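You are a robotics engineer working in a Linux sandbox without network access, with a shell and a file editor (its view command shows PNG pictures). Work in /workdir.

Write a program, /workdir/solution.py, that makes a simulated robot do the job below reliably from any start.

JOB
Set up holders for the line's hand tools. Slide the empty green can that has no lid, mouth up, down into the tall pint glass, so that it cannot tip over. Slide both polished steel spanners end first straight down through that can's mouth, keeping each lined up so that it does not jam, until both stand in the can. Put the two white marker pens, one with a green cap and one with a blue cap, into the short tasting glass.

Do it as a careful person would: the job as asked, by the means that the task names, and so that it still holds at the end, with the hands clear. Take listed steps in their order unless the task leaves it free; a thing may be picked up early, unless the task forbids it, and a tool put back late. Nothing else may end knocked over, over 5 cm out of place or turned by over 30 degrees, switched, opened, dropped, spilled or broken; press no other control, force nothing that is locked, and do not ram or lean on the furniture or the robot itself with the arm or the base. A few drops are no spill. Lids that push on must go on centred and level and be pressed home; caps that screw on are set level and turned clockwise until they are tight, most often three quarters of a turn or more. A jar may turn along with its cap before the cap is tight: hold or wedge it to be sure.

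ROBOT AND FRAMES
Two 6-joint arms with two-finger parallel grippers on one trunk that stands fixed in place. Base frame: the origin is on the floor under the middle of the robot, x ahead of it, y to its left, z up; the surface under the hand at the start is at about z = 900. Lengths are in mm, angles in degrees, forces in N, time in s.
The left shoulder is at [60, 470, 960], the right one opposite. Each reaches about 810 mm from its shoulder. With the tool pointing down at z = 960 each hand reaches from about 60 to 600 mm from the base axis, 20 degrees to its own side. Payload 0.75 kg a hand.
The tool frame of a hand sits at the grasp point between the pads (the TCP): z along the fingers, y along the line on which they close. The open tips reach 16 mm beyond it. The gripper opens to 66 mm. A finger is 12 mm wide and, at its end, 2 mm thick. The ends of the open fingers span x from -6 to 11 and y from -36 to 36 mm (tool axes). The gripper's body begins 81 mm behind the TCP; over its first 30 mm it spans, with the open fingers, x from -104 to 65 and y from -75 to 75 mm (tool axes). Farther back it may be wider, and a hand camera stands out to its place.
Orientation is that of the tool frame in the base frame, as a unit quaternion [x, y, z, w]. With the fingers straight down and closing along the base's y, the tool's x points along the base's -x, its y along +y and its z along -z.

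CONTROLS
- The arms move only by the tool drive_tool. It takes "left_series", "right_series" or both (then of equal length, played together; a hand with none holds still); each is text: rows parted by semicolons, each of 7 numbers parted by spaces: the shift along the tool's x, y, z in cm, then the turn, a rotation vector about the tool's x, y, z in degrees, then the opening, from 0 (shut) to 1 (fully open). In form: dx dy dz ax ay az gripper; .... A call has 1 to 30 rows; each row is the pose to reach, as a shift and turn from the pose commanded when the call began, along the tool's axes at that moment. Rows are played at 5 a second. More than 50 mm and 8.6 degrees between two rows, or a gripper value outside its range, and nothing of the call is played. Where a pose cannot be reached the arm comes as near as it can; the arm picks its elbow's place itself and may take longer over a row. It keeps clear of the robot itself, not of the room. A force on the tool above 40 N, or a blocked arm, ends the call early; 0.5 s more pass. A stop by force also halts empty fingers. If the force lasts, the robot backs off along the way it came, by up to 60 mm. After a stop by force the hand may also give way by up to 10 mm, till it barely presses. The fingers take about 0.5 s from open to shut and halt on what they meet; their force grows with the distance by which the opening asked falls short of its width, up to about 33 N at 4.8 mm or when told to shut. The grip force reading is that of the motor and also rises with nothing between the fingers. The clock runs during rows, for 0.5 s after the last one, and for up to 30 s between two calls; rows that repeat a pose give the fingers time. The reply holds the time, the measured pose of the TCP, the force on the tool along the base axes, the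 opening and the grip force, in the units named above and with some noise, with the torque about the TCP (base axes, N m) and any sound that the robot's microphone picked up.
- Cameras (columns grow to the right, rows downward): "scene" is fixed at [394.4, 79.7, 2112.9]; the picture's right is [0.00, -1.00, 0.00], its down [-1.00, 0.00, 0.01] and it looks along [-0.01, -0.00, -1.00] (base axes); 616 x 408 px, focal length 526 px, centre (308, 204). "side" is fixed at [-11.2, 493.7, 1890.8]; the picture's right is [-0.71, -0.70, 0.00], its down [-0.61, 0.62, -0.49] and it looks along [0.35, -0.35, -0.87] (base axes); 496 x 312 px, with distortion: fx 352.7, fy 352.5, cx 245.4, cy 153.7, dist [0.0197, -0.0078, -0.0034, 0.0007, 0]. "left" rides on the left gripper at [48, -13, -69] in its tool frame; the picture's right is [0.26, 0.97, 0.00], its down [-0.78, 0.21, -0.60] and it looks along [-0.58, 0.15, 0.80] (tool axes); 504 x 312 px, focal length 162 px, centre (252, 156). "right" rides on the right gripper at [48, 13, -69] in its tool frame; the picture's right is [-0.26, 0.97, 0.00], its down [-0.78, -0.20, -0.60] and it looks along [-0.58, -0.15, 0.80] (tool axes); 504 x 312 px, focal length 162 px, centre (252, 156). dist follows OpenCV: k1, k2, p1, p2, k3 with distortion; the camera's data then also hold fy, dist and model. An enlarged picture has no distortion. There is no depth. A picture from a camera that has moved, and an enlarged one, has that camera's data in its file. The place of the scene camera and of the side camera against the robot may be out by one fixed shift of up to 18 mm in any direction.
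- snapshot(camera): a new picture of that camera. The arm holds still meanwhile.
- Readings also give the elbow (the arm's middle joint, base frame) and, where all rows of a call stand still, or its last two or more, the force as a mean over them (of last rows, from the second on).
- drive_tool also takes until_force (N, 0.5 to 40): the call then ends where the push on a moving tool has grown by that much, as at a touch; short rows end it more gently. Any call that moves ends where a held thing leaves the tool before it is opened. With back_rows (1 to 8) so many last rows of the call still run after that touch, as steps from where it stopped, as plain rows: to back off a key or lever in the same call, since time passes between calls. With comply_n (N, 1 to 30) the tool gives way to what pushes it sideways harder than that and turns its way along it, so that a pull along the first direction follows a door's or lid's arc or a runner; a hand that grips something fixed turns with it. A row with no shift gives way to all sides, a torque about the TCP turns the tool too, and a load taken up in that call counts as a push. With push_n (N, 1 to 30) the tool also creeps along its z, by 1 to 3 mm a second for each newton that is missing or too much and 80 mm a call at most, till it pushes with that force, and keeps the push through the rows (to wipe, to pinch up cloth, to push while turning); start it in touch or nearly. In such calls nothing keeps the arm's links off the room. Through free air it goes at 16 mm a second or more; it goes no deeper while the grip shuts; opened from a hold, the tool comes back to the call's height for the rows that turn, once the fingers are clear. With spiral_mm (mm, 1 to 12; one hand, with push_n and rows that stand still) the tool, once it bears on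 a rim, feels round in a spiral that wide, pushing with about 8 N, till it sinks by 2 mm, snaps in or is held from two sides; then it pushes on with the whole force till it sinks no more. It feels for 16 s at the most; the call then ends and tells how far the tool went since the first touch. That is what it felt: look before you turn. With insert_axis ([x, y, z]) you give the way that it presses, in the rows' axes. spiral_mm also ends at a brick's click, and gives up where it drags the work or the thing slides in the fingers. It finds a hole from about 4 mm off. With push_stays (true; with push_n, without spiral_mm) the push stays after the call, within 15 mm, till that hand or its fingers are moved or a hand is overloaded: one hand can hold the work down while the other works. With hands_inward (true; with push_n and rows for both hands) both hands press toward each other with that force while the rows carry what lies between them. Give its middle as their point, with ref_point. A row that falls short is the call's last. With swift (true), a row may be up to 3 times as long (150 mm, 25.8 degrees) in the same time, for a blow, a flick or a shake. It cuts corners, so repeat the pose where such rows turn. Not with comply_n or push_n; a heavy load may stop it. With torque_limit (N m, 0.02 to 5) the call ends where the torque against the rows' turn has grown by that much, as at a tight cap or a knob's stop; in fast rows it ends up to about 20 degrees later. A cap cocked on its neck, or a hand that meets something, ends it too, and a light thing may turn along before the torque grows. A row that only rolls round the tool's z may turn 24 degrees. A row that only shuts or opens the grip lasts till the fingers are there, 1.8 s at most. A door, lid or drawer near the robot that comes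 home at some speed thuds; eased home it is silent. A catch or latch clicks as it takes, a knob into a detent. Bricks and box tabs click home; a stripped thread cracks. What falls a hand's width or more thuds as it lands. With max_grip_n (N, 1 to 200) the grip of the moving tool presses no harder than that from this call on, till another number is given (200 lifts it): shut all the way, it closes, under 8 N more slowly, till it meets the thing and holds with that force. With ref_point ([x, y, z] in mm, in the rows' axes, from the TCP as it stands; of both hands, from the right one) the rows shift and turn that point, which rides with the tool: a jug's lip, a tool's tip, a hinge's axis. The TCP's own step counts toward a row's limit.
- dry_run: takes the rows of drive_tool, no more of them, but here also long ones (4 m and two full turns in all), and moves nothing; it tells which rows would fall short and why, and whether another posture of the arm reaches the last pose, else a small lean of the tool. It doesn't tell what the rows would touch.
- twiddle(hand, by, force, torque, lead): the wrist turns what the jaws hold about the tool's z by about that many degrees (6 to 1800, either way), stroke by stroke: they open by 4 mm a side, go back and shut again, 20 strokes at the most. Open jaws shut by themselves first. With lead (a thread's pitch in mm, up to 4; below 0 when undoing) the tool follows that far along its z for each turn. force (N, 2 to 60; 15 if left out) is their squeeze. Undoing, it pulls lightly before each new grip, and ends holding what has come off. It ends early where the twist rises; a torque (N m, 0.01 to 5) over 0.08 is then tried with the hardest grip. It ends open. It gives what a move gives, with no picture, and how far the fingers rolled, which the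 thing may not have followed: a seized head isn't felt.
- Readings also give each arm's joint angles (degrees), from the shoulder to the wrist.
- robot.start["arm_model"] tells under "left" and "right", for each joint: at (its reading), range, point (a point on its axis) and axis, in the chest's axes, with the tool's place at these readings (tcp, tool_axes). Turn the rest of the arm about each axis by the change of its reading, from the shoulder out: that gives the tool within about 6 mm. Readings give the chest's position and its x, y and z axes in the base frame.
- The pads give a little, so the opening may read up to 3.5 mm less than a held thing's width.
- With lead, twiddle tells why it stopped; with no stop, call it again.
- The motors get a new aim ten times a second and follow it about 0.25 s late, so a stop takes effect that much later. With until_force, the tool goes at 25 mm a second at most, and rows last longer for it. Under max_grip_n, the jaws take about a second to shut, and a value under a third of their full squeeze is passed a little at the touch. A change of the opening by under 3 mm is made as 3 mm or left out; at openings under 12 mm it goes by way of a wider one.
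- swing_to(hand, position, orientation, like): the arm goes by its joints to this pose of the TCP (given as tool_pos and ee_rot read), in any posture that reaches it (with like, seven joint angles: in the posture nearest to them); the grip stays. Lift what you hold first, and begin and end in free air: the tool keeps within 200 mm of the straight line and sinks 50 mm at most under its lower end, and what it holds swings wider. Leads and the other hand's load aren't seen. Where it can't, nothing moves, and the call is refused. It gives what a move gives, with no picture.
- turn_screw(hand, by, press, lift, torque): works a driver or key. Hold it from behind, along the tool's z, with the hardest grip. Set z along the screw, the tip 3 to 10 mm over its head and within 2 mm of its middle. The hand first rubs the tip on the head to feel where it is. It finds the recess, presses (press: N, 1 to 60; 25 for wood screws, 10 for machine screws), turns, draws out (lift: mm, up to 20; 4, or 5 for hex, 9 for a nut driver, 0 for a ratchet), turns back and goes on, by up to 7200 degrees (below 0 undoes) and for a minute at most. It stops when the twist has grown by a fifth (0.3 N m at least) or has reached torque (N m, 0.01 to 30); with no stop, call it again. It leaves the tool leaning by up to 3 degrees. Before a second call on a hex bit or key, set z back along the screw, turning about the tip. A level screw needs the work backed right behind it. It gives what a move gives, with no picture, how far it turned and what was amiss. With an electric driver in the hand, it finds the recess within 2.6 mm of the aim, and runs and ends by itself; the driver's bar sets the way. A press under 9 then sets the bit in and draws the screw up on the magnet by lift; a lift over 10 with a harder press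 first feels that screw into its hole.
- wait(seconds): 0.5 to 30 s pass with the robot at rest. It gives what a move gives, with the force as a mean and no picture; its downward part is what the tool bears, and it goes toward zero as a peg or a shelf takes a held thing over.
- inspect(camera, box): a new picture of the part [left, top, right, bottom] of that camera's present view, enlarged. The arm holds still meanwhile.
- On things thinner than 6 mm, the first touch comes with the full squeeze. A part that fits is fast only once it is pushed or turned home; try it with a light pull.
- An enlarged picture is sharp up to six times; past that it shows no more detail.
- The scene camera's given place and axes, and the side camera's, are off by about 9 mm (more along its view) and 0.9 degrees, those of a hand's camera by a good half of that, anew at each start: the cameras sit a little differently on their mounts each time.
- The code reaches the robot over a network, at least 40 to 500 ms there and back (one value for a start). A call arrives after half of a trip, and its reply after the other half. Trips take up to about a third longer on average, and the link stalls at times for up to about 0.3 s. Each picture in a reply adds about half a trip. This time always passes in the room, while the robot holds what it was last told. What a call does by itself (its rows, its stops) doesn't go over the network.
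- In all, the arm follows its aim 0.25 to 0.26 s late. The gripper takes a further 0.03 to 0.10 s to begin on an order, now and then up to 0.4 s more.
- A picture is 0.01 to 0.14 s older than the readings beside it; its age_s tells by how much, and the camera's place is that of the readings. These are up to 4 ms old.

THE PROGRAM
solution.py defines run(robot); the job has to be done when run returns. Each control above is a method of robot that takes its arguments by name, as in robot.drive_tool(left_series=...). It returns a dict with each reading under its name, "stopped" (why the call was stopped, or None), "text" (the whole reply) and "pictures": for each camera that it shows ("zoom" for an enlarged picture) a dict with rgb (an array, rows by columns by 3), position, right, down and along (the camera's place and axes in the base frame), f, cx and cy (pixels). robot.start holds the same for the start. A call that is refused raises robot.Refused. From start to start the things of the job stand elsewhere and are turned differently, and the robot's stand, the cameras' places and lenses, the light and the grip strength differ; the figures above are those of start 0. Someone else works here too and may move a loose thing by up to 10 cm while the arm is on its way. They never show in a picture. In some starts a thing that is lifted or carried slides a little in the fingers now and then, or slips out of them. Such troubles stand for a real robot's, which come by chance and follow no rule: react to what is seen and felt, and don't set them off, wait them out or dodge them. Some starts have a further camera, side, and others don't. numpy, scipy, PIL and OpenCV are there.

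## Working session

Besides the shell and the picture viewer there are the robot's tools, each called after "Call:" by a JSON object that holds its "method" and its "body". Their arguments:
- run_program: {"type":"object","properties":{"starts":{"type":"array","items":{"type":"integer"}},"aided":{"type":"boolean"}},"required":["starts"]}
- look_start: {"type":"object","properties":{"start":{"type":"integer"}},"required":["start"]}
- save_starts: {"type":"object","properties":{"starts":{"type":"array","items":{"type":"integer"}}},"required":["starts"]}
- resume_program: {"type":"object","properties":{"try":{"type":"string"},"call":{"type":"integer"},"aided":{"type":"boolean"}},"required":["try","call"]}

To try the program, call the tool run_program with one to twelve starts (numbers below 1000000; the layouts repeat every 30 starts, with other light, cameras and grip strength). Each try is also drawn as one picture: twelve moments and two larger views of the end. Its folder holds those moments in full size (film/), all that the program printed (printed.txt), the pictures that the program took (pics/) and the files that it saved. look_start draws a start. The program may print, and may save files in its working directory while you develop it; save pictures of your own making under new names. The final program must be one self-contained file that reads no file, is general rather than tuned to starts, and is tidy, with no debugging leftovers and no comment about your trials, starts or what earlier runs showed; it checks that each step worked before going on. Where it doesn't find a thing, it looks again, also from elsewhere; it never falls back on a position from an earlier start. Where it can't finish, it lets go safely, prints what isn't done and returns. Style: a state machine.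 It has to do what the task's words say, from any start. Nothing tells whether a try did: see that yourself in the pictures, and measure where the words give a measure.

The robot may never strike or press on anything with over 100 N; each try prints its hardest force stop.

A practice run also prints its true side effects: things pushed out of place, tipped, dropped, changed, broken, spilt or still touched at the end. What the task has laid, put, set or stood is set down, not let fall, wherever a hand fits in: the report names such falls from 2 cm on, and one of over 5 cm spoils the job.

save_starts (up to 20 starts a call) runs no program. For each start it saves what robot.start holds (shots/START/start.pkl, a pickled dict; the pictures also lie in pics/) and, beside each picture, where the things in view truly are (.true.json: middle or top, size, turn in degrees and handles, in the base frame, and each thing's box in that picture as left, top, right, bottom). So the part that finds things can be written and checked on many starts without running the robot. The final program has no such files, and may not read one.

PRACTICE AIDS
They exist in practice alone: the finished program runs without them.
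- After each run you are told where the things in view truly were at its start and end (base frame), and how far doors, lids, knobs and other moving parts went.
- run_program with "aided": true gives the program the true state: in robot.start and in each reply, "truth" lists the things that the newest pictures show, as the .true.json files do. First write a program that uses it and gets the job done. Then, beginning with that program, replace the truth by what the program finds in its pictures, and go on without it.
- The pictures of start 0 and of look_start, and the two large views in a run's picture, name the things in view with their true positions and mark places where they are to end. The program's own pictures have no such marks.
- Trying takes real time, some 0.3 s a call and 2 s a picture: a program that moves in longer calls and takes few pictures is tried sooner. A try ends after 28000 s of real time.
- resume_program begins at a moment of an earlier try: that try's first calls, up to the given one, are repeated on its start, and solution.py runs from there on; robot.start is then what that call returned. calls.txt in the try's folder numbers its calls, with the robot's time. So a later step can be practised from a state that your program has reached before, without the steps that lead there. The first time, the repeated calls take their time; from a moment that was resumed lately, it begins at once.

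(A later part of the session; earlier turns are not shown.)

```bash
cd /workdir; cat src/50_vision.py src/55_bench.py
```

```text
# ------------------------------------------------------------------ vision

# Round things as (place along the axis, radius): what makes their silhouette, and the rings drawn on them.
PROFILES = {CAN: [(-77, 26), (-69, 33), (59, 33), (77, 29.3)], PEN: [(-67.5, 8.5), (23, 9), (66, 8.7), (67.5, 7.5)]}
RINGS = {CAN: [(77, 29.3), (77, 26.7), (-69, 33)], PEN: [(-58, 8.6), (21, 8.8)],
         PINT: [(75, 42.0), (75, 39.5)], TASTING: [(46, 39.8), (46, 37.4)]}


def circle(x, radius, count=36):
    angles = np.linspace(0, 2 * math.pi, count + 1)
    return np.column_stack([np.full(count + 1, x), radius * np.cos(angles), radius * np.sin(angles)])


def pieces(line, length=5.0):
    """A line through points, cut into short pieces (pairs of points)."""
    cuts = [np.linspace(a, b, math.ceil(np.linalg.norm(b - a) / length) + 1) for a, b in zip(line, line[1:])]
    return np.concatenate([np.stack([cut[:-1], cut[1:]], 1) for cut in cuts])


def spanner_pieces():
    """The spanner's edges, with the steel to their left; z is half its thickness there."""
    def round_about(centre, radius, half_thickness, count):
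        return circle(half_thickness, radius, count)[:, [1, 2, 0]] + [*centre, 0]

    handle = np.array([(-68.5, -7.5, 2), (-63, -6.5, 2), (-55, -6, 2), (0, -6, 2), (20, -6.4, 2), (43, -7.2, 2), (60, -9.2, 2)])
    jaw = np.array([(82.5, 12, 3), (69, 7.2, 3), (67.6, 0, 3), (73, -5.5, 3), (86.5, -2.4, 3)])[::-1]
    lines = [handle, handle[::-1] * [1, -1, 1], jaw, round_about(OPEN_HEAD, 14.7, 3, 24)[3:24],
             round_about(RING_HEAD, 10.6, 4.5, 16), round_about(RING_HEAD, 7.0, 4.5, 10)[::-1]]
    return np.concatenate([pieces(line) for line in lines])


SPANNER_PIECES = spanner_pieces()


def outline(thing, eye):
    """Pieces of the edges that a thing shows to an eye, in the thing's own frame."""
    kind, eye = thing.kind, place(inverse(thing.frame), eye)
    if kind is SPANNER:
        along, sight = SPANNER_PIECES[:, 1] - SPANNER_PIECES[:, 0], eye - SPANNER_PIECES[:, 0]
        averted = np.sign(np.cross(along, sight)[:, 2]) * np.sign(eye[2])
        joined = np.linalg.norm(SPANNER_PIECES[1:, 0] - SPANNER_PIECES[:-1, 1], axis=1) < 0.1
        corners = SPANNER_PIECES[1:, 0][joined & (averted[1:] != averted[:-1])]
        return np.concatenate([SPANNER_PIECES * np.where([False, False, True], averted[:, None, None], 1),
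                               np.stack([corners, corners * [1, 1, -1]], 1)])
    found = []
    if kind in PROFILES:
        points = np.vstack([circle(*ring) for ring in PROFILES[kind]])
        local = (points - eye) @ axes_along(unit(-eye), [0.6, 0.48, 0.64])
        hull = cv2.convexHull(np.float32(local[:, 1:] / np.maximum(local[:, :1], 1) * 1000), returnPoints=False).ravel()
        found.append(pieces(points[np.append(hull, hull[0])], 6.0))
    for x, radius in RINGS[kind]:
        ring = pieces(circle(x, radius, 12 if kind is PEN else 36), 10.0)
        seen_whole = kind not in PROFILES or (kind is CAN and eye[0] > x)
        found.append(ring if seen_whole else ring[ring.mean(1)[:, 1:] @ eye[1:] > radius ** 2])
    return np.concatenate(found)


def edge_field(rgb):
    """For each pixel a vector at twice the angle of the edge there, about 1 long where that edge stands out."""
    image = cv2.GaussianBlur(rgb.astype(np.float32), (0, 0), 1.0)
    gx, gy = (cv2.Sobel(image, -1, *order, scale=0.125) for order in ((1, 0), (0, 1)))
    xx, yy, xy = (cv2.transform(product, np.ones((1, 3), np.float32)) for product in (gx * gx, gy * gy, gx * gy))
    usual = 1.2 * cv2.GaussianBlur(np.sqrt(xx + yy), (0, 0), 6.0) + 1.5
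    return np.dstack([yy - xx, -2 * xy]) / (xx + yy + usual ** 2)[..., None]


def edge_vectors(along):
    """What edge_field gives for a clear edge that runs along each of these directions."""
    u, v = unit(along + 1e-9).T
    return np.column_stack([u * u - v * v, 2 * u * v])


class Look:
    """A view made ready for fitting, without what the arms and some things hide, and without the edges of others."""

    def __init__(self, view, hiding=(), behind=()):
        self.view, self.clear = view, np.ones(view.rgb.shape[:2], np.uint8)
        for points in view.screens + [thing.skin() for thing in hiding]:
            corners = np.clip(view.project(points[view.depth(points) > 10]), -9999, 9999).astype(np.int32)
            if len(corners) > 2:
                cv2.fillConvexPoly(self.clear, cv2.convexHull(corners), 0)
        for thing in behind:
            edges = place(thing.frame, outline(thing, view.eye))
            edges = view.project(edges[view.depth(edges).min(1) > 20]).astype(np.int32)
            cv2.polylines(self.clear, list(edges), False, 0, math.ceil(2 * view.f / np.linalg.norm(thing.end() - view.eye)))
        self.clear[view.rgb.max(2) == 0] = 0
        self.clear = cv2.erode(self.clear, np.ones((5, 5), np.uint8), borderValue=0).astype(np.float32)
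        self.fields = {0: np.dstack([edge_field(view.rgb) * self.clear[..., None], self.clear])}

    def sees(self, points):
        return (self.view.sample(self.clear, points[None])[0] > 0.5) & (self.view.depth(points) > 20)

    def colours(self, points):
        return self.view.sample(self.view.rgb, points[None])[0][self.sees(points)].astype(float) + 1

    def field(self, level):
        """The edge field and what is in sight, blurred the more the higher the level."""
        if level not in self.fields:
            self.fields[level] = cv2.GaussianBlur(self.field(level - 1), (0, 0), 1.6 ** (level - 1))
        return self.fields[level]

    def scale(self, thing):
        """The mm to a pixel at a thing."""
        return max(self.view.depth(thing.centre), 60) / self.view.f

    def scores(self, edges, frames, blur=0.1):
        """For each of some poses: how many pixels of an outline meet edges, and how many are in sight."""
        level = int(np.clip(math.log(blur, 1.6) + 1, 0, 7))
        ends = np.vstack([edges.transpose(2, 1, 0).reshape(3, -1), np.ones(2 * len(edges))])
        x, y, z = (np.float32(inverse(self.view.frame)[:3] @ frames) @ np.float32(ends)).transpose(1, 0, 2)
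        zoom = np.float32(self.view.f) / np.where(z > 20, z, np.float32(1e-3))
        (u0, u1), (v0, v1) = (np.split(part * zoom + np.float32(centre - 0.5), 2, 1) for part, centre in zip((x, y), self.view.centre))
        field = cv2.remap(self.field(level), np.clip((u0 + u1) / 2, -9, 9999), np.clip((v0 + v1) / 2, -9, 9999), cv2.INTER_LINEAR)
        u, v = u1 - u0, v1 - v0
        length = np.hypot(u, v) + 1e-3
        met = ((u * u - v * v) * field[..., 0] + 2 * u * v * field[..., 1]) / length
        return met.sum(1) * 1.25 ** level, (length * field[..., 2]).sum(1)

    def match(self, thing, edges=None):
        """The share of a thing's outline in sight that meets edges, and the mm in sight."""
        edges = outline(thing, self.view.eye) if edges is None else edges
        met, in_sight = np.ravel(self.scores(edges, thing.frame[None])) * self.scale(thing)
        return met / max(in_sight, 40), in_sight


def agreement(looks, thing):
    """The share of a thing's outline that meets edges, over several looks."""
    shares, lengths = np.array([look.match(thing) for look in looks]).T
    return shares @ lengths / max(lengths.sum(), 80)


def facing(thing, eye, alongs):
    """Points at some places along a round thing, on the side that it turns to an eye."""
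    across = axes_along(thing.axis, eye - thing.centre)
    ring = thing.kind.radius * across[:, 1:] @ np.array([[-0.7, -0.35, 0, 0.35, 0.7], [0.7, 0.94, 1, 0.94, 0.7]])
    return (thing.centre + np.outer(alongs, thing.axis)[:, None] + ring.T).reshape(-1, 3)


def cap_colour(look, pen):
    """The colour of a pen's cap and plug against its white barrel: "green", "blue" or None."""
    cap, barrel = (look.colours(facing(pen, look.view.eye, alongs))
                   for alongs in ([-63, *range(28, 64, 4)], range(-52, 17, 4)))
    if min(len(cap), len(barrel)) < 3:
        return None
    red, green, blue = np.median(cap, 0) / np.median(barrel, 0)
    if red < 0.7 and max(green, blue) > 1.3 * red:
        return "green" if green > blue else "blue"
    return None


def likeness(look, thing):
    """How well a look shows a thing at its pose: the match of its outline, marked down for what does not suit."""
    share, eye = look.match(thing)[0], look.view.eye
    if thing.kind is PEN and not cap_colour(look, thing):
        return 0.0
    if thing.kind is SPANNER:
        edges = outline(thing, eye)
        jaw, in_sight = look.match(thing, edges[edges[:, 0, 0] > 60])
        return min(share, 1.3 * jaw) if in_sight > 60 else share
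    if thing.kind is CAN:
        parts = [look.colours(points) for points in (facing(thing, eye, range(-60, 75, 6)), place(thing.frame, circle(66, 31.5)))]
        green = max((np.mean(part[:, 1] > 1.03 * part[:, ::2].mean(1) + 1) for part in parts if len(part) > 10), default=1.0)
        return share * min(1.0, green / 0.12)
    return share


def fit(thing, looks, spread, pivot=None, rounds=9):
    """The pose near a thing's own that best explains the looks.

    spread tells how far it may shift along, and turn about, the axes of the pivot (its own, if left out)."""
    pivot = thing.frame if pivot is None else pivot
    spread, chance = np.asarray(spread, float), np.random.default_rng(0)

    def frames(x):
        moves = np.tile(np.eye(4), (len(x), 1, 1))
        moves[:, :3, 3] = x[:, :3] * spread[:3]
        moves[:, :3, :3] = Rotation.from_rotvec(x[:, 3:] * spread[3:], degrees=True).as_matrix()
        return pivot @ moves @ (inverse(pivot) @ thing.frame)

    reach = max(spread[:3].max(), spread[3:].max() * thing.kind.length / 100)
    x = np.vstack([np.zeros(6), chance.normal(size=(1500, 6)) * chance.uniform(0.3, 1.2, (1500, 1))])
    best = thing
    for step in np.geomspace(0.3, 0.2 / reach, rounds):
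        x = np.clip(x, -2.5, 2.5) * (spread > 0)
        poses, score = frames(x), -1.5 * (x ** 2).sum(1)
        for look in looks:
            scale = look.scale(thing)
            met, in_sight = look.scores(outline(best, look.view.eye), poses, max(0.6 * step * reach, 0.6) / scale)
            score += (met - 0.12 * in_sight) * scale
        order = np.argsort(-score)[:40]
        best, x = Thing(thing.kind, poses[order[0]]), x[order]
        a, b, c = chance.integers(0, 40, (3, 500))
        steps = 0.5 * (x[b] - x[c]) * (chance.random((500, 1)) < 0.5) + step * chance.normal(size=(500, 6)) * chance.random((500, 1))
        x = np.vstack([x, x[np.minimum(a, b)] + steps])
    return best


def spots(look, thing, count):
    """Copies of a thing at the origin, moved to where its outline, seen from above, best meets a look's edges."""
    level, yaws = (thing.end()[2], [0]) if thing.upright else (thing.centre[2], range(0, 180, 4))
    grid = level_grid(WORK_LOW, WORK_HIGH, 0.75, level)
    field = edge_field(look.view.sample(look.view.rgb, grid)) * look.view.sample(look.clear, grid)[..., None]
    field = cv2.GaussianBlur(cv2.resize(field, None, fx=1 / 3, fy=1 / 3, interpolation=cv2.INTER_AREA), (0, 0), 0.5)
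    edges = place(thing.frame, outline(thing, thing.centre + 2000 * UP + 0.1 * EX))
    edges = edges[np.abs(edges[:, 0, 2] - level) < 12] - thing.centre
    edges = np.concatenate([pieces(edge, 1.0) for edge in edges])
    scores = []
    for yaw in yaws:
        flat = (edges @ turn(UP, yaw).T)[..., 1::-1]
        kernel = np.zeros((81, 81, 2), np.float32)
        for sign in (-1, 1):
            cells = np.round(sign * flat.mean(1) / 2.25).astype(int) + 40
            np.add.at(kernel, (cells[:, 1], cells[:, 0]), edge_vectors(flat[:, 1] - flat[:, 0]))
        scores.append(sum(cv2.filter2D(field[..., i], -1, kernel[..., i], borderType=cv2.BORDER_CONSTANT) for i in (0, 1)))
    best, turned = np.max(scores, 0), np.argmax(scores, 0)
    peaks = np.argwhere((best == cv2.dilate(best, np.ones((9, 9), np.uint8))) & (best > 0.1 * len(edges)))
    peaks = peaks[np.argsort(-best[tuple(peaks.T)])[:count]]
    return [thing.moved(pose([*(WORK_LOW + 0.75 + 2.25 * peak), 0], turn(UP, yaws[turned[tuple(peak)]]))) for peak in peaks]


# ------------------------------------------------------ what is on the bench

SURE = {PINT: 0.38, TASTING: 0.38, CAN: 0.28, SPANNER: 0.3, PEN: 0.33}     # likeness that counts as found


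def refit(thing, looks, shift, angle=0.0, rounds=9):
    """Fits a thing that stands or lies on the bench."""
    level = pose(thing.centre, turn(UP, 0 if thing.upright else bearing(thing.axis)))
    shifts = np.broadcast_to(shift, 2)
    return fit(thing, looks, [*shifts, 0, 0, 0, 0 if thing.upright else angle], level, rounds)


def candidates(look, model, count):
    """Things like a model that a look may show, each with its likeness."""
    turns = [np.eye(3)] if model.upright else [np.eye(3), turn(UP, 180)]
    turns += [turn(EX, 180), turn(EY, 180)] if model.kind is SPANNER else []
    found = []
    for spot in spots(look, model, count):
        fitted = [refit(Thing(spot.kind, spot.frame @ pose(axes=way)), [look], 3 if model.upright else (10, 3), 2, 6)
                  for way in turns]
        found.append(max(((likeness(look, thing), thing) for thing in fitted), key=lambda entry: entry[0]))
    return sorted(found, key=lambda entry: -entry[0])


def overlap(a, b):
    """Whether two things would have to be in the same place."""
    lines = [thing.centre[:2] + np.outer(np.linspace(-0.4, 0.4, 17) * thing.kind.length, thing.axis[:2]) for thing in (a, b)]
    gaps = np.linalg.norm(lines[0][:, None] - lines[1], axis=2).min(1)
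    reach = 0.55 * (a.kind.radius + b.kind.radius)
    return gaps.min() < reach if a.upright or b.upright else np.mean(gaps < reach) > 0.4


def sight(thing, views, shift, hiding=()):
    """A thing as some views show it, within about that shift of where it was; None if it is not there."""
    looks = [Look(view, hiding) for view in views]
    if thing.upright:
        lean = 2.0 * (thing.foot[2] > TABLE + 20)
        seen = fit(thing, looks, [1.5 * (len(views) > 1), shift, shift, 0, lean, lean])
    else:
        seen = refit(thing, looks, shift, shift / 2)
    return seen if max(likeness(look, seen) for look in looks) > 0.8 * SURE[thing.kind] else None


def sight_held(thing, grip, views, hiding=()):
    """A held thing as some views show it, though it may have slid or turned about its grip; None if they do not."""
    looks = [Look(view, hiding) for view in views]
    pivot, close, far = pose(grip, thing.frame[:3, :3]), [4, 3, 3, 3, 6, 6], [14, 5, 6, 6, 20, 20]
    guesses = [fit(start, looks, close, pivot) for start in (thing, fit(thing, looks, far, pivot, 12))]
    seen = max(guesses, key=lambda guess: agreement(looks, guess) + 0.02 * (guess is guesses[0]))
    return seen if agreement(looks, seen) > 0.27 else None


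def find_can(view):
    """The open can, and the pint glass too if the can stands in it; an empty list if there is none."""
    look = Look(view)
    on_bench, raised = (candidates(look, Thing.standing(CAN, (0, 0), TABLE + lift), 3) for lift in (0, PINT.floor))
    for score, can in raised[:1]:
        pint = sight(Thing.standing(PINT, can.centre), [view], 4, [can])
        if score > 0.8 * SURE[CAN] and pint and pint.holds(can):
            return [can, pint]
    if not on_bench or on_bench[0][0] < SURE[CAN]:
        on_bench = candidates(look, Thing.lying(CAN, (0, 0), 0), 12)
    return [can for score, can in on_bench[:1] if score > SURE[CAN]]


def leaning_in(holder, kind, foot, toward, top=1, across=EX):
    """A rod that stands on a holder's floor, that far from its middle, and points to a place."""
    foot = holder.end(-1) + holder.kind.floor * holder.axis + foot
    up = unit(toward - foot)
    return Thing(kind, pose(foot + up * kind.length / 2, axes_along(top * up, across)))


def pens_in(glass, views):
    """The pens that stand in a glass, one of each colour at most."""
    looks, best = [Look(view) for view in views], {}
    for top, way, (foot, rim) in itertools.product((-1, 1), range(0, 360, 45), ((10, 18), (-12, 27))):
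        guess = leaning_in(glass, PEN, foot * heading(way), glass.end() + rim * heading(way), top)
        pen = fit(guess, looks, [2.5, 8, 8, 0, 7, 7], rounds=7)
        met = sum(np.prod(look.match(pen)) for look in looks)
        colour = next(filter(None, (cap_colour(look, pen) for look in looks)), None)
        if colour and glass.holds(pen) and agreement(looks, pen) > 0.3 and met > best.get(colour, [0])[0]:
            best[colour] = met, pen
    return [pen for _, pen in best.values()]


def spanner_in(can, view):
    """A spanner in the can, placed by the glint of its head in the dark mouth as seen from above; or None."""
    mouth = can.end()
    grid = level_grid(mouth - 30, mouth + 30, 0.5, mouth[2])
    grey = cv2.GaussianBlur(view.sample(view.rgb, grid).mean(2), (0, 0), 1)
    radius = np.linalg.norm(grid - mouth, axis=2)
    contrast = np.hypot(*np.gradient(grey)) / np.percentile(grey[(radius > 26) & (radius < 29)], 75)
    glints = (contrast > 0.06) & (radius < 23)
    if glints.sum() < 120:
        return None
    points = view.on_level(view.project(grid[glints]), mouth[2] + 14)
    weights = contrast[glints] ** 2
    thin = np.linalg.eigh(np.cov(points[:, :2].T, aweights=weights))[1][:, 0]
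    return leaning_in(can, SPANNER, 0, np.average(points, 0, weights), across=np.append(thin, 0))


class Bench:
    """What is known of the things."""

    def __init__(self):
        self.free = []                              # holders, and rods that lie
        self.stowed = {SPANNER: [], PEN: []}        # placed from the mouths of their holders
        self.clutter = None

    def of(self, kind):
        return [thing for thing in self.free if thing.kind is kind]

    def holder_for(self, kind):
        return next(iter(self.of(HOLDER_FOR[kind])), None)

    def inside(self, kind):
        """The things of a kind that stand in their holder."""
        holder = self.holder_for(kind)
        if holder is None:
            return []
        if kind is CAN:
            return [can for can in self.of(CAN) if holder.holds(can)]
        return [thing.moved(pose(holder.end())) for thing in self.stowed[kind]]

    def contents(self, holder):
        return [thing for kind, vessel in HOLDER_FOR.items() if vessel is holder.kind for thing in self.inside(kind)]

    def waiting(self, kind):
        return [thing for thing in self.of(kind) if thing not in self.inside(kind)]

    @property
    def things(self):
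        return self.free + self.inside(SPANNER) + self.inside(PEN)

    def replace(self, old, new=None):
        self.free = [thing for thing in self.free if thing is not old] + [new] * (new is not None)

    def stow(self, kind, rods):
        self.stowed[kind] = [rod.moved(pose(-self.holder_for(kind).end())) for rod in rods]

    def put_in(self, thing):
        if thing.kind is CAN:
            self.free.append(thing)
        else:
            self.stow(thing.kind, self.inside(thing.kind) + [thing])

    def missing(self):
        """The kinds of which not all things are accounted for."""
        return [kind for kind, count in COUNT.items() if len(self.of(kind)) + len(self.stowed.get(kind, ())) < count]

    def recheck(self, view):
        """Forgets the things that are no longer where they were, as far as a view can tell."""
        look = Look(view)
        for thing in list(self.free):
            if look.sees(thing.skin()).mean() > 0.7:
                self.replace(thing, sight(thing, [view], 5, self.contents(thing)))

    def search(self, view, kinds):
        """Adds what a view shows of some kinds. A rod that turns up on the bench is not in its holder."""
        if CAN in kinds:
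            for thing in find_can(view):
                self.replace(next(iter(self.of(thing.kind)), None), thing)
        look = Look(view, self.of(CAN) + self.inside(PEN))
        for kind in (PINT, TASTING, PEN, SPANNER):
            if kind in kinds and len(self.of(kind)) < COUNT[kind]:
                model = Thing.standing(kind, (0, 0)) if kind.bore else Thing.lying(kind, (0, 0), 0)
                for score, thing in candidates(look, model, 4 if kind.bore else 24):
                    clash = any(overlap(thing, other) and not thing.holds(other) for other in self.free)
                    if score > SURE[kind] and len(self.of(kind)) < COUNT[kind] and not clash:
                        self.free.append(thing)
        for kind, stowed in self.stowed.items():
            del stowed[COUNT[kind] - len(self.of(kind)):]

    def note_clutter(self, view):
        """Marks what is strongly coloured and none of the job's: the crate, the controls and the like."""
        hsv = cv2.cvtColor(cv2.GaussianBlur(view.rgb, (0, 0), 2), cv2.COLOR_RGB2HSV)
        others = Look(view, self.things).clear > 0
        marks = cv2.morphologyEx(np.uint8((hsv[..., 1] > 125) & (hsv[..., 2] > 60) & others), cv2.MORPH_OPEN, np.ones((7, 7)))
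        gaps = cv2.distanceTransform(1 - marks, cv2.DIST_L2, 3) * (view.eye[2] - TABLE) / view.f
        self.clutter = View(np.float32(np.clip(1.3 - gaps / 35, 0, 1)), view.frame, view.f, view.centre)

    def risk(self, points):
        """Grows with the low points that may be in clutter: they, and the bench under them, show among it."""
        low = points[points[:, 2] < TABLE + 190]
        if self.clutter is None or not len(low):
            return 0.0
        under = low * [1, 1, 0] + TABLE * UP
        return 8 * float(self.clutter.sample(self.clutter.rgb, np.array([low, under])).min(0).max())
```

```bash
cd /workdir; cat src/60_planner.py
```

```text
# ---------------------------------------------------------------- planning

@dataclass(frozen=True)
class Handling:
    """How a kind of thing is gripped and which way it takes into its holder."""
    grips: dict         # by the end that is to be on top
    force: float
    mass: float
    stance: tuple       # of the first in its holder: how far its foot is set aside, and its lean to that side
    lanes: tuple        # how far from the holder's axis the second may go down


@dataclass(frozen=True)
class Grip:
    spot: tuple         # on the thing
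    widths: tuple       # between these the opening shows a good grip
    before: float       # the opening before the grip
    after: float        # the opening that lets the thing go


HANDLING = {
    CAN: Handling({1: Grip((42, 0, 0), (54, 63), 66, 66)}, 4.5, 0.02, (0, 0), ()),
    SPANNER: Handling({-1: Grip((-74.5, 0, 0), (16, 22), 40, 33), 1: Grip((71.5, 1.6, 0), (25, 32), 50, 44)},
                      200, 0.08, (6, 4), (6, 11)),
    PEN: Handling({top: Grip((46 * top, 0, 0), (13, 21), 38, 32) for top in (-1, 1)}, 20, 0.02, (7, 11), (13, 19)),
}
HOVER, ABOVE, ENTRY = 65.0, 32.0, 8.0


@dataclass
class Pick:
    cost: float
    way: list               # poses: hover, near, grasp
    lift: np.ndarray        # pose
    width: float
    hold: Hold
    arm: Arm = None
    hover: np.ndarray = None    # posture

    def moved(self, frame):
        return replace(self, way=[frame @ at for at in self.way], lift=frame @ self.lift)


@dataclass
class Put:
    yaw: float
    above: np.ndarray       # posture
    way: list               # poses: above, entry, half way, end
    path: list              # postures along it
    cost: float


def rod_picks(thing, inward):
    """Ways to take a lying spanner or pen from above, near one of its ends."""
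    rolls = (0, -8, 8, -16, 16) if thing.kind is PEN else (0,)
    for top, flip, tilt, roll, skew in itertools.product((-1, 1), (0, 180), range(-32, 41, 8), rolls, (0, -8, 8)):
        grip = HANDLING[thing.kind].grips[top]
        spot = place(thing.frame, grip.spot)
        yaw = bearing(-top * thing.axis) + skew
        axes = turn(heading(yaw), roll) @ tool_axes(yaw, tilt, 180 + flip)
        width = grip.before - 7 * (abs(roll) > 10)
        tips = np.array([(x, y * (width / 2 + 2.5), TIP_Z) for x in TIP_EDGES for y in (-1, 1)]) - TIP
        depth = (spot[2] - TABLE - (1.0 if thing.kind is PEN else -2.0) + (tips @ axes[2]).min()) / -axes[2, 2]
        grasp = pose(spot - axes @ (TIP - depth * UP), axes)
        hold = Hold(thing.moved(pose(spot, turn(UP, skew)) @ pose(-spot)), grasp, top)
        cost = flip / 120 + (tilt / 24) ** 2 + (roll / 10) ** 2 + abs(skew) / 5
        for back in (0, 30):
            hover = shifted(grasp, HOVER * UP + back * inward)
            yield Pick(cost + back / 60, [hover, shifted(grasp, 20 * UP), grasp], hover, width, hold)


def can_picks(can, inward):
    """Ways to take the can by its body. Only deep in the fingers is the gap wide enough, so they come over its neck."""
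    if can.upright:
        fronts, beyond = [(abs(off) / 30, heading(bearing(-inward) + off)) for off in range(-45, 46, 15)], 31
    else:
        fronts, beyond = [(0.0, -UP)], 27
    for (dislike, front), side, pitch in itertools.product(fronts, (1, 0), (74, 82, 90, 98)):
        front = axes_along(can.axis, front)[:, 2]
        axes = np.column_stack([front, np.cross(can.axis, front), can.axis]) @ tool_axes(0, pitch, 0 if side else 180)
        edge = axes @ [-EDGE_SLOPES[side], 0, 1]
        corner = can.end() - 35 * can.axis + beyond * edge / (edge @ front)
        grasp = pose(corner - axes @ [TIP_EDGES[side], 0, TIP_Z], axes)
        near = shifted(grasp, 48 * can.axis)
        yield Pick(dislike + (1 - side) * 2 + ((pitch - 86) / 10) ** 2, [shifted(near, -85 * front), near, grasp],
                   shifted(grasp, HOVER * UP), 66.0, Hold(can, grasp, 1))


class Planner:
    """Chooses grips, ways into holders, places to watch from and routes."""

    def __init__(self, arms, bench):
        self.arms, self.bench = arms, bench
        self.blocked_lanes = []                     # where the thing in hand has met something on its way down
        self.failed_grips = collections.Counter()   # by kind and end

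    def clearance(self, points, ignore=()):
        near = [thing.distance(points).min() for thing in self.bench.things if thing not in ignore]
        return min(near + [points[:, 2].min() - TABLE])

    def rate(self, pick, arm, thing):
        """Fills in how an arm does a pick and what that adds to its cost; tells whether it can."""
        hover, near, grasp = pick.way
        q = arm.posture(grasp)
        back = q is not None and arm.through(q, [near, hover], 40)
        up = back and arm.through(q, [pick.lift], 40)
        if not up:
            return False
        fingers = np.vstack([place(at, finger_points(pick.width)) for at in (near, grasp)])
        room = min([other.distance(fingers).min() for other in self.bench.things if other is not thing] + [99])
        points = np.vstack([arm_points(arm, p, HAND_BODY) for p in [q] + back + up])
        space = self.clearance(np.vstack([points, place(hover, finger_points(66))]))
        pick.arm, pick.hover = arm, back[-1]
        pick.cost += (1.5 * max(arm.strain(q), arm.strain(back[0])) + 0.3 * arm.strain(pick.hover)
                      + max(0, (12 - room) / 4) ** 2 + max(0, (25 - space) / 10) ** 2 + self.bench.risk(points)
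                      + self.failed_grips[thing.kind, pick.hold.top] ** 2)
        return room > 3 and space > 7

    def picks(self, thing):
        """The picks that one arm or the other can do, the cheapest first."""
        waiting = []
        for arm in self.arms:
            inward = heading(bearing(arm.shoulder - thing.centre))
            waiting += [(pick, arm) for pick in (can_picks if thing.kind is CAN else rod_picks)(thing, inward)]
        rated = []
        for pick, arm in sorted(waiting, key=lambda entry: entry[0].cost):
            while rated and rated[0].cost <= pick.cost:
                yield rated.pop(0)
            if self.rate(pick, arm, thing):
                bisect.insort(rated, pick, key=lambda pick: pick.cost)
        yield from rated

    def lane(self, hold, holder, inside, yaw):
        """The offset from a holder's axis at which a held thing best passes the rim and what stands in it."""
        handling, floor = HANDLING[hold.thing.kind], holder.kind.length - holder.kind.floor
        tool = hold.tool_pose(holder.end(), holder.axis, yaw)
        skin = hold.thing.moved(tool).skin()
        foot = skin[(skin - holder.end()) @ holder.axis < 5]
        fingers = place(tool, finger_points(handling.grips[hold.top].after)) - floor * holder.axis
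        swept = np.vstack([fingers] + [foot - depth * holder.axis for depth in np.linspace(-30, floor, 14)])
        leeway = 0.06 * np.maximum(holder.end()[2] - swept[:, 2], 0)    # deep down a touch does no harm
        lanes = np.array([reach * heading(way) for reach in handling.lanes for way in range(0, 360, 20)])
        room = np.min([(thing.distance(swept + lanes[:, None]) + leeway).min(1) for thing in inside], axis=0)
        rim = holder.kind.bore - 2 - np.linalg.norm(foot + lanes[:, None] - holder.end(), axis=2).max(1)
        tried = sum(8 * (np.linalg.norm(lanes - lane, axis=1) < 9) for lane in self.blocked_lanes)
        return lanes[np.argmax(np.minimum(room, rim) + 0.2 * room - tried)]

    def way_in(self, arm, hold, holder, inside, yaw, tilt):
        """Poses that take a held thing from above a holder down to its floor, and the height left to fall."""
        kind, handling = hold.thing.kind, HANDLING[hold.thing.kind]
        inward = heading(bearing(arm.shoulder - holder.centre))
        side = heading(yaw + (90 * arm.side if kind is PEN else 0))
        lane = self.lane(hold, holder, inside, yaw) if inside else 0 * side
        aside, lean = (0, 0) if inside else handling.stance

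        def station(depth, aside=0.0, lean=0.0, tilt=0.0):
            up = unit(holder.axis + side * math.tan(math.radians(lean)) + inward * math.tan(math.radians(tilt)))
            return hold.tool_pose(holder.end() - depth * holder.axis + lane + aside * side, up, yaw)

        floor = holder.kind.length - holder.kind.floor
        dip = kind.radius * math.sin(math.radians(tilt))
        over = max([ABOVE] + [thing.top[2] - holder.end()[2] + 22 for thing in inside])
        way = [station(-over - dip, tilt=1.3 * tilt), station(-ENTRY - dip, tilt=tilt), station(0.45 * floor, aside / 2)]
        grip = handling.grips[hold.top]
        fingers = np.vstack([finger_points(np.mean(grip.widths)), finger_points(grip.after)])
        for drop in range(0, 44, 2):
            end = station(floor - drop, aside, lean)
            points = place(end, fingers)
            if min(thing.distance(points).min() for thing in [holder, *inside]) > 3:
                return way + [end], drop
        return None, None

    def put_for(self, arm, hold, holder, inside, near=None):
        """The best way for a held thing into a holder, or None; near is a posture to go on from."""
        radial = bearing(holder.centre - arm.shoulder)
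        options = sorted((abs(off) / 25 + (tilt / 4) ** 2, radial + off, tilt)
                         for off in (0, -12, 12, -24, 24, -40, 40, -60, 60) for tilt in (0, 4, 8, 12, 17))
        best = None
        for cost, yaw, tilt in options:
            if best and cost >= best.cost:
                break
            way, drop = self.way_in(arm, hold, holder, inside, yaw, tilt)
            q = arm.posture(way[0]) if way else None
            path = q is not None and arm.through(q, way[1:], 35)
            if not path:
                continue
            points = np.vstack([arm_points(arm, p, HAND_BODY) for p in path])
            space = self.clearance(points)
            total = (cost + drop / 8 + max(0, (drop - 12) / 2) ** 2 + max(map(arm.strain, path))
                     + 0.3 * arm.strain(q) + max(0, (25 - space) / 10) ** 2 + self.bench.risk(points))
            if near is not None:
                total += np.abs(q - near).max() / 15
            if space > 7 and (best is None or total < best.cost):
                best = Put(yaw, q, way, [q] + path, total)
        return best

    def transfer(self, thing, holder, inside):
        """The best pick from which the thing can go straight into the holder, and its cost."""
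        best, lowest, puts = None, math.inf, {}
        for pick in self.picks(thing):
            if pick.cost >= lowest:
                break
            key = (pick.arm.name, pick.hold.top, *np.round(pick.hold.up[[0, 2]], 1))
            if key not in puts:
                puts[key] = self.put_for(pick.arm, pick.hold, holder, inside)
            if puts[key] and pick.cost + puts[key].cost < lowest:
                best, lowest = pick, pick.cost + puts[key].cost
        return best, lowest

    def lookout(self, arm, target, crossing, avoid, spare=()):
        """A posture from which a hand's camera sees a point from the side, well across the heading crossing."""
        radial = bearing(target - arm.shoulder)
        eye = (arm.camera @ nudge(arm.errors[12:]))[:3, 3]
        options = []
        for off, dip, distance, roll in itertools.product(range(-45, 46, 15), (12, 22, 32), range(240, 521, 40), (-90, 90)):
            yaw = radial + off
            cost = distance / 50 + ((abs(wrap(yaw - crossing)) - 75) / 20) ** 2 + ((dip - 24) / 12) ** 2
            options.append((cost + sum(3 * (abs(wrap(yaw - used)) < 12) for used in spare), yaw, dip, distance, roll))
        best, lowest = None, math.inf
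        for cost, yaw, dip, distance, roll in sorted(options):
            if cost >= lowest:
                break
            sight = tool_axes(yaw, 90 - dip, roll)
            axes = sight @ turn(EY, 12)
            q = arm.posture(pose(target - distance * sight[:, 2] - axes @ eye, axes))
            if q is None:
                continue
            points = arm_points(arm, q, riders())
            line = target - np.outer(np.arange(90, distance, 20), sight[:, 2])
            gap = np.linalg.norm(points[:, None] - avoid, axis=2).min() if len(avoid) else 999
            total = cost + 0.3 * arm.strain(q) + self.bench.risk(points) + 5 * (self.clearance(line) < 25)
            if self.clearance(points) > 45 and gap > 90 and total < lowest:
                best, lowest = q, total
        return best

    def route(self, arm, goal, hold=None, avoid=()):
        """Postures by which an arm gets to a goal, lifted as far as it takes to keep well clear."""
        riding = riders(hold)

        def leg(a, b):
            count = max(2, math.ceil(np.abs((b - a) / [3, 3, 3, 8, 6, 10]).max()))
            danger = 0.0
            for share in np.arange(1, count + 1) / count:
                points = arm_points(arm, a + (b - a) * share, riding)
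                space = self.clearance(points)
                if len(avoid):
                    space = min(space, np.linalg.norm(points[:, None] - avoid, axis=2).min() - 30)
                danger += max(0, (55 - space) / 25) ** 2 + 1000 * (space < 5) + self.bench.risk(points)
            return danger

        lifts = [np.array([0, -back, bend, 0, 0, 0]) for back, bend in ((0, 0), (8, 0), (16, 0), (28, 0), (20, 12), (36, 18))]
        starts = [(leg(arm.q, arm.q + lift) if lift.any() else 0, arm.q + lift) for lift in lifts]
        ends = [(leg(goal + lift, goal) if lift.any() else 0, goal + lift) for lift in lifts]
        routes = [(up + leg(a, b) + down + (arm.q - a + goal - b)[1] / 16, [a, b, goal])
                  for (up, a), (down, b) in itertools.product(starts, ends) if min(a[1], b[1]) > arm.limits[1, 0] + 5]
        danger, stops = min(routes, key=lambda route: route[0])
        if danger >= 1000:
            raise Trouble(f"no clear route for the {arm.name} arm")
        return [b for a, b in zip([arm.q] + stops, stops) if np.abs(b - a).max() > 0.01]
```

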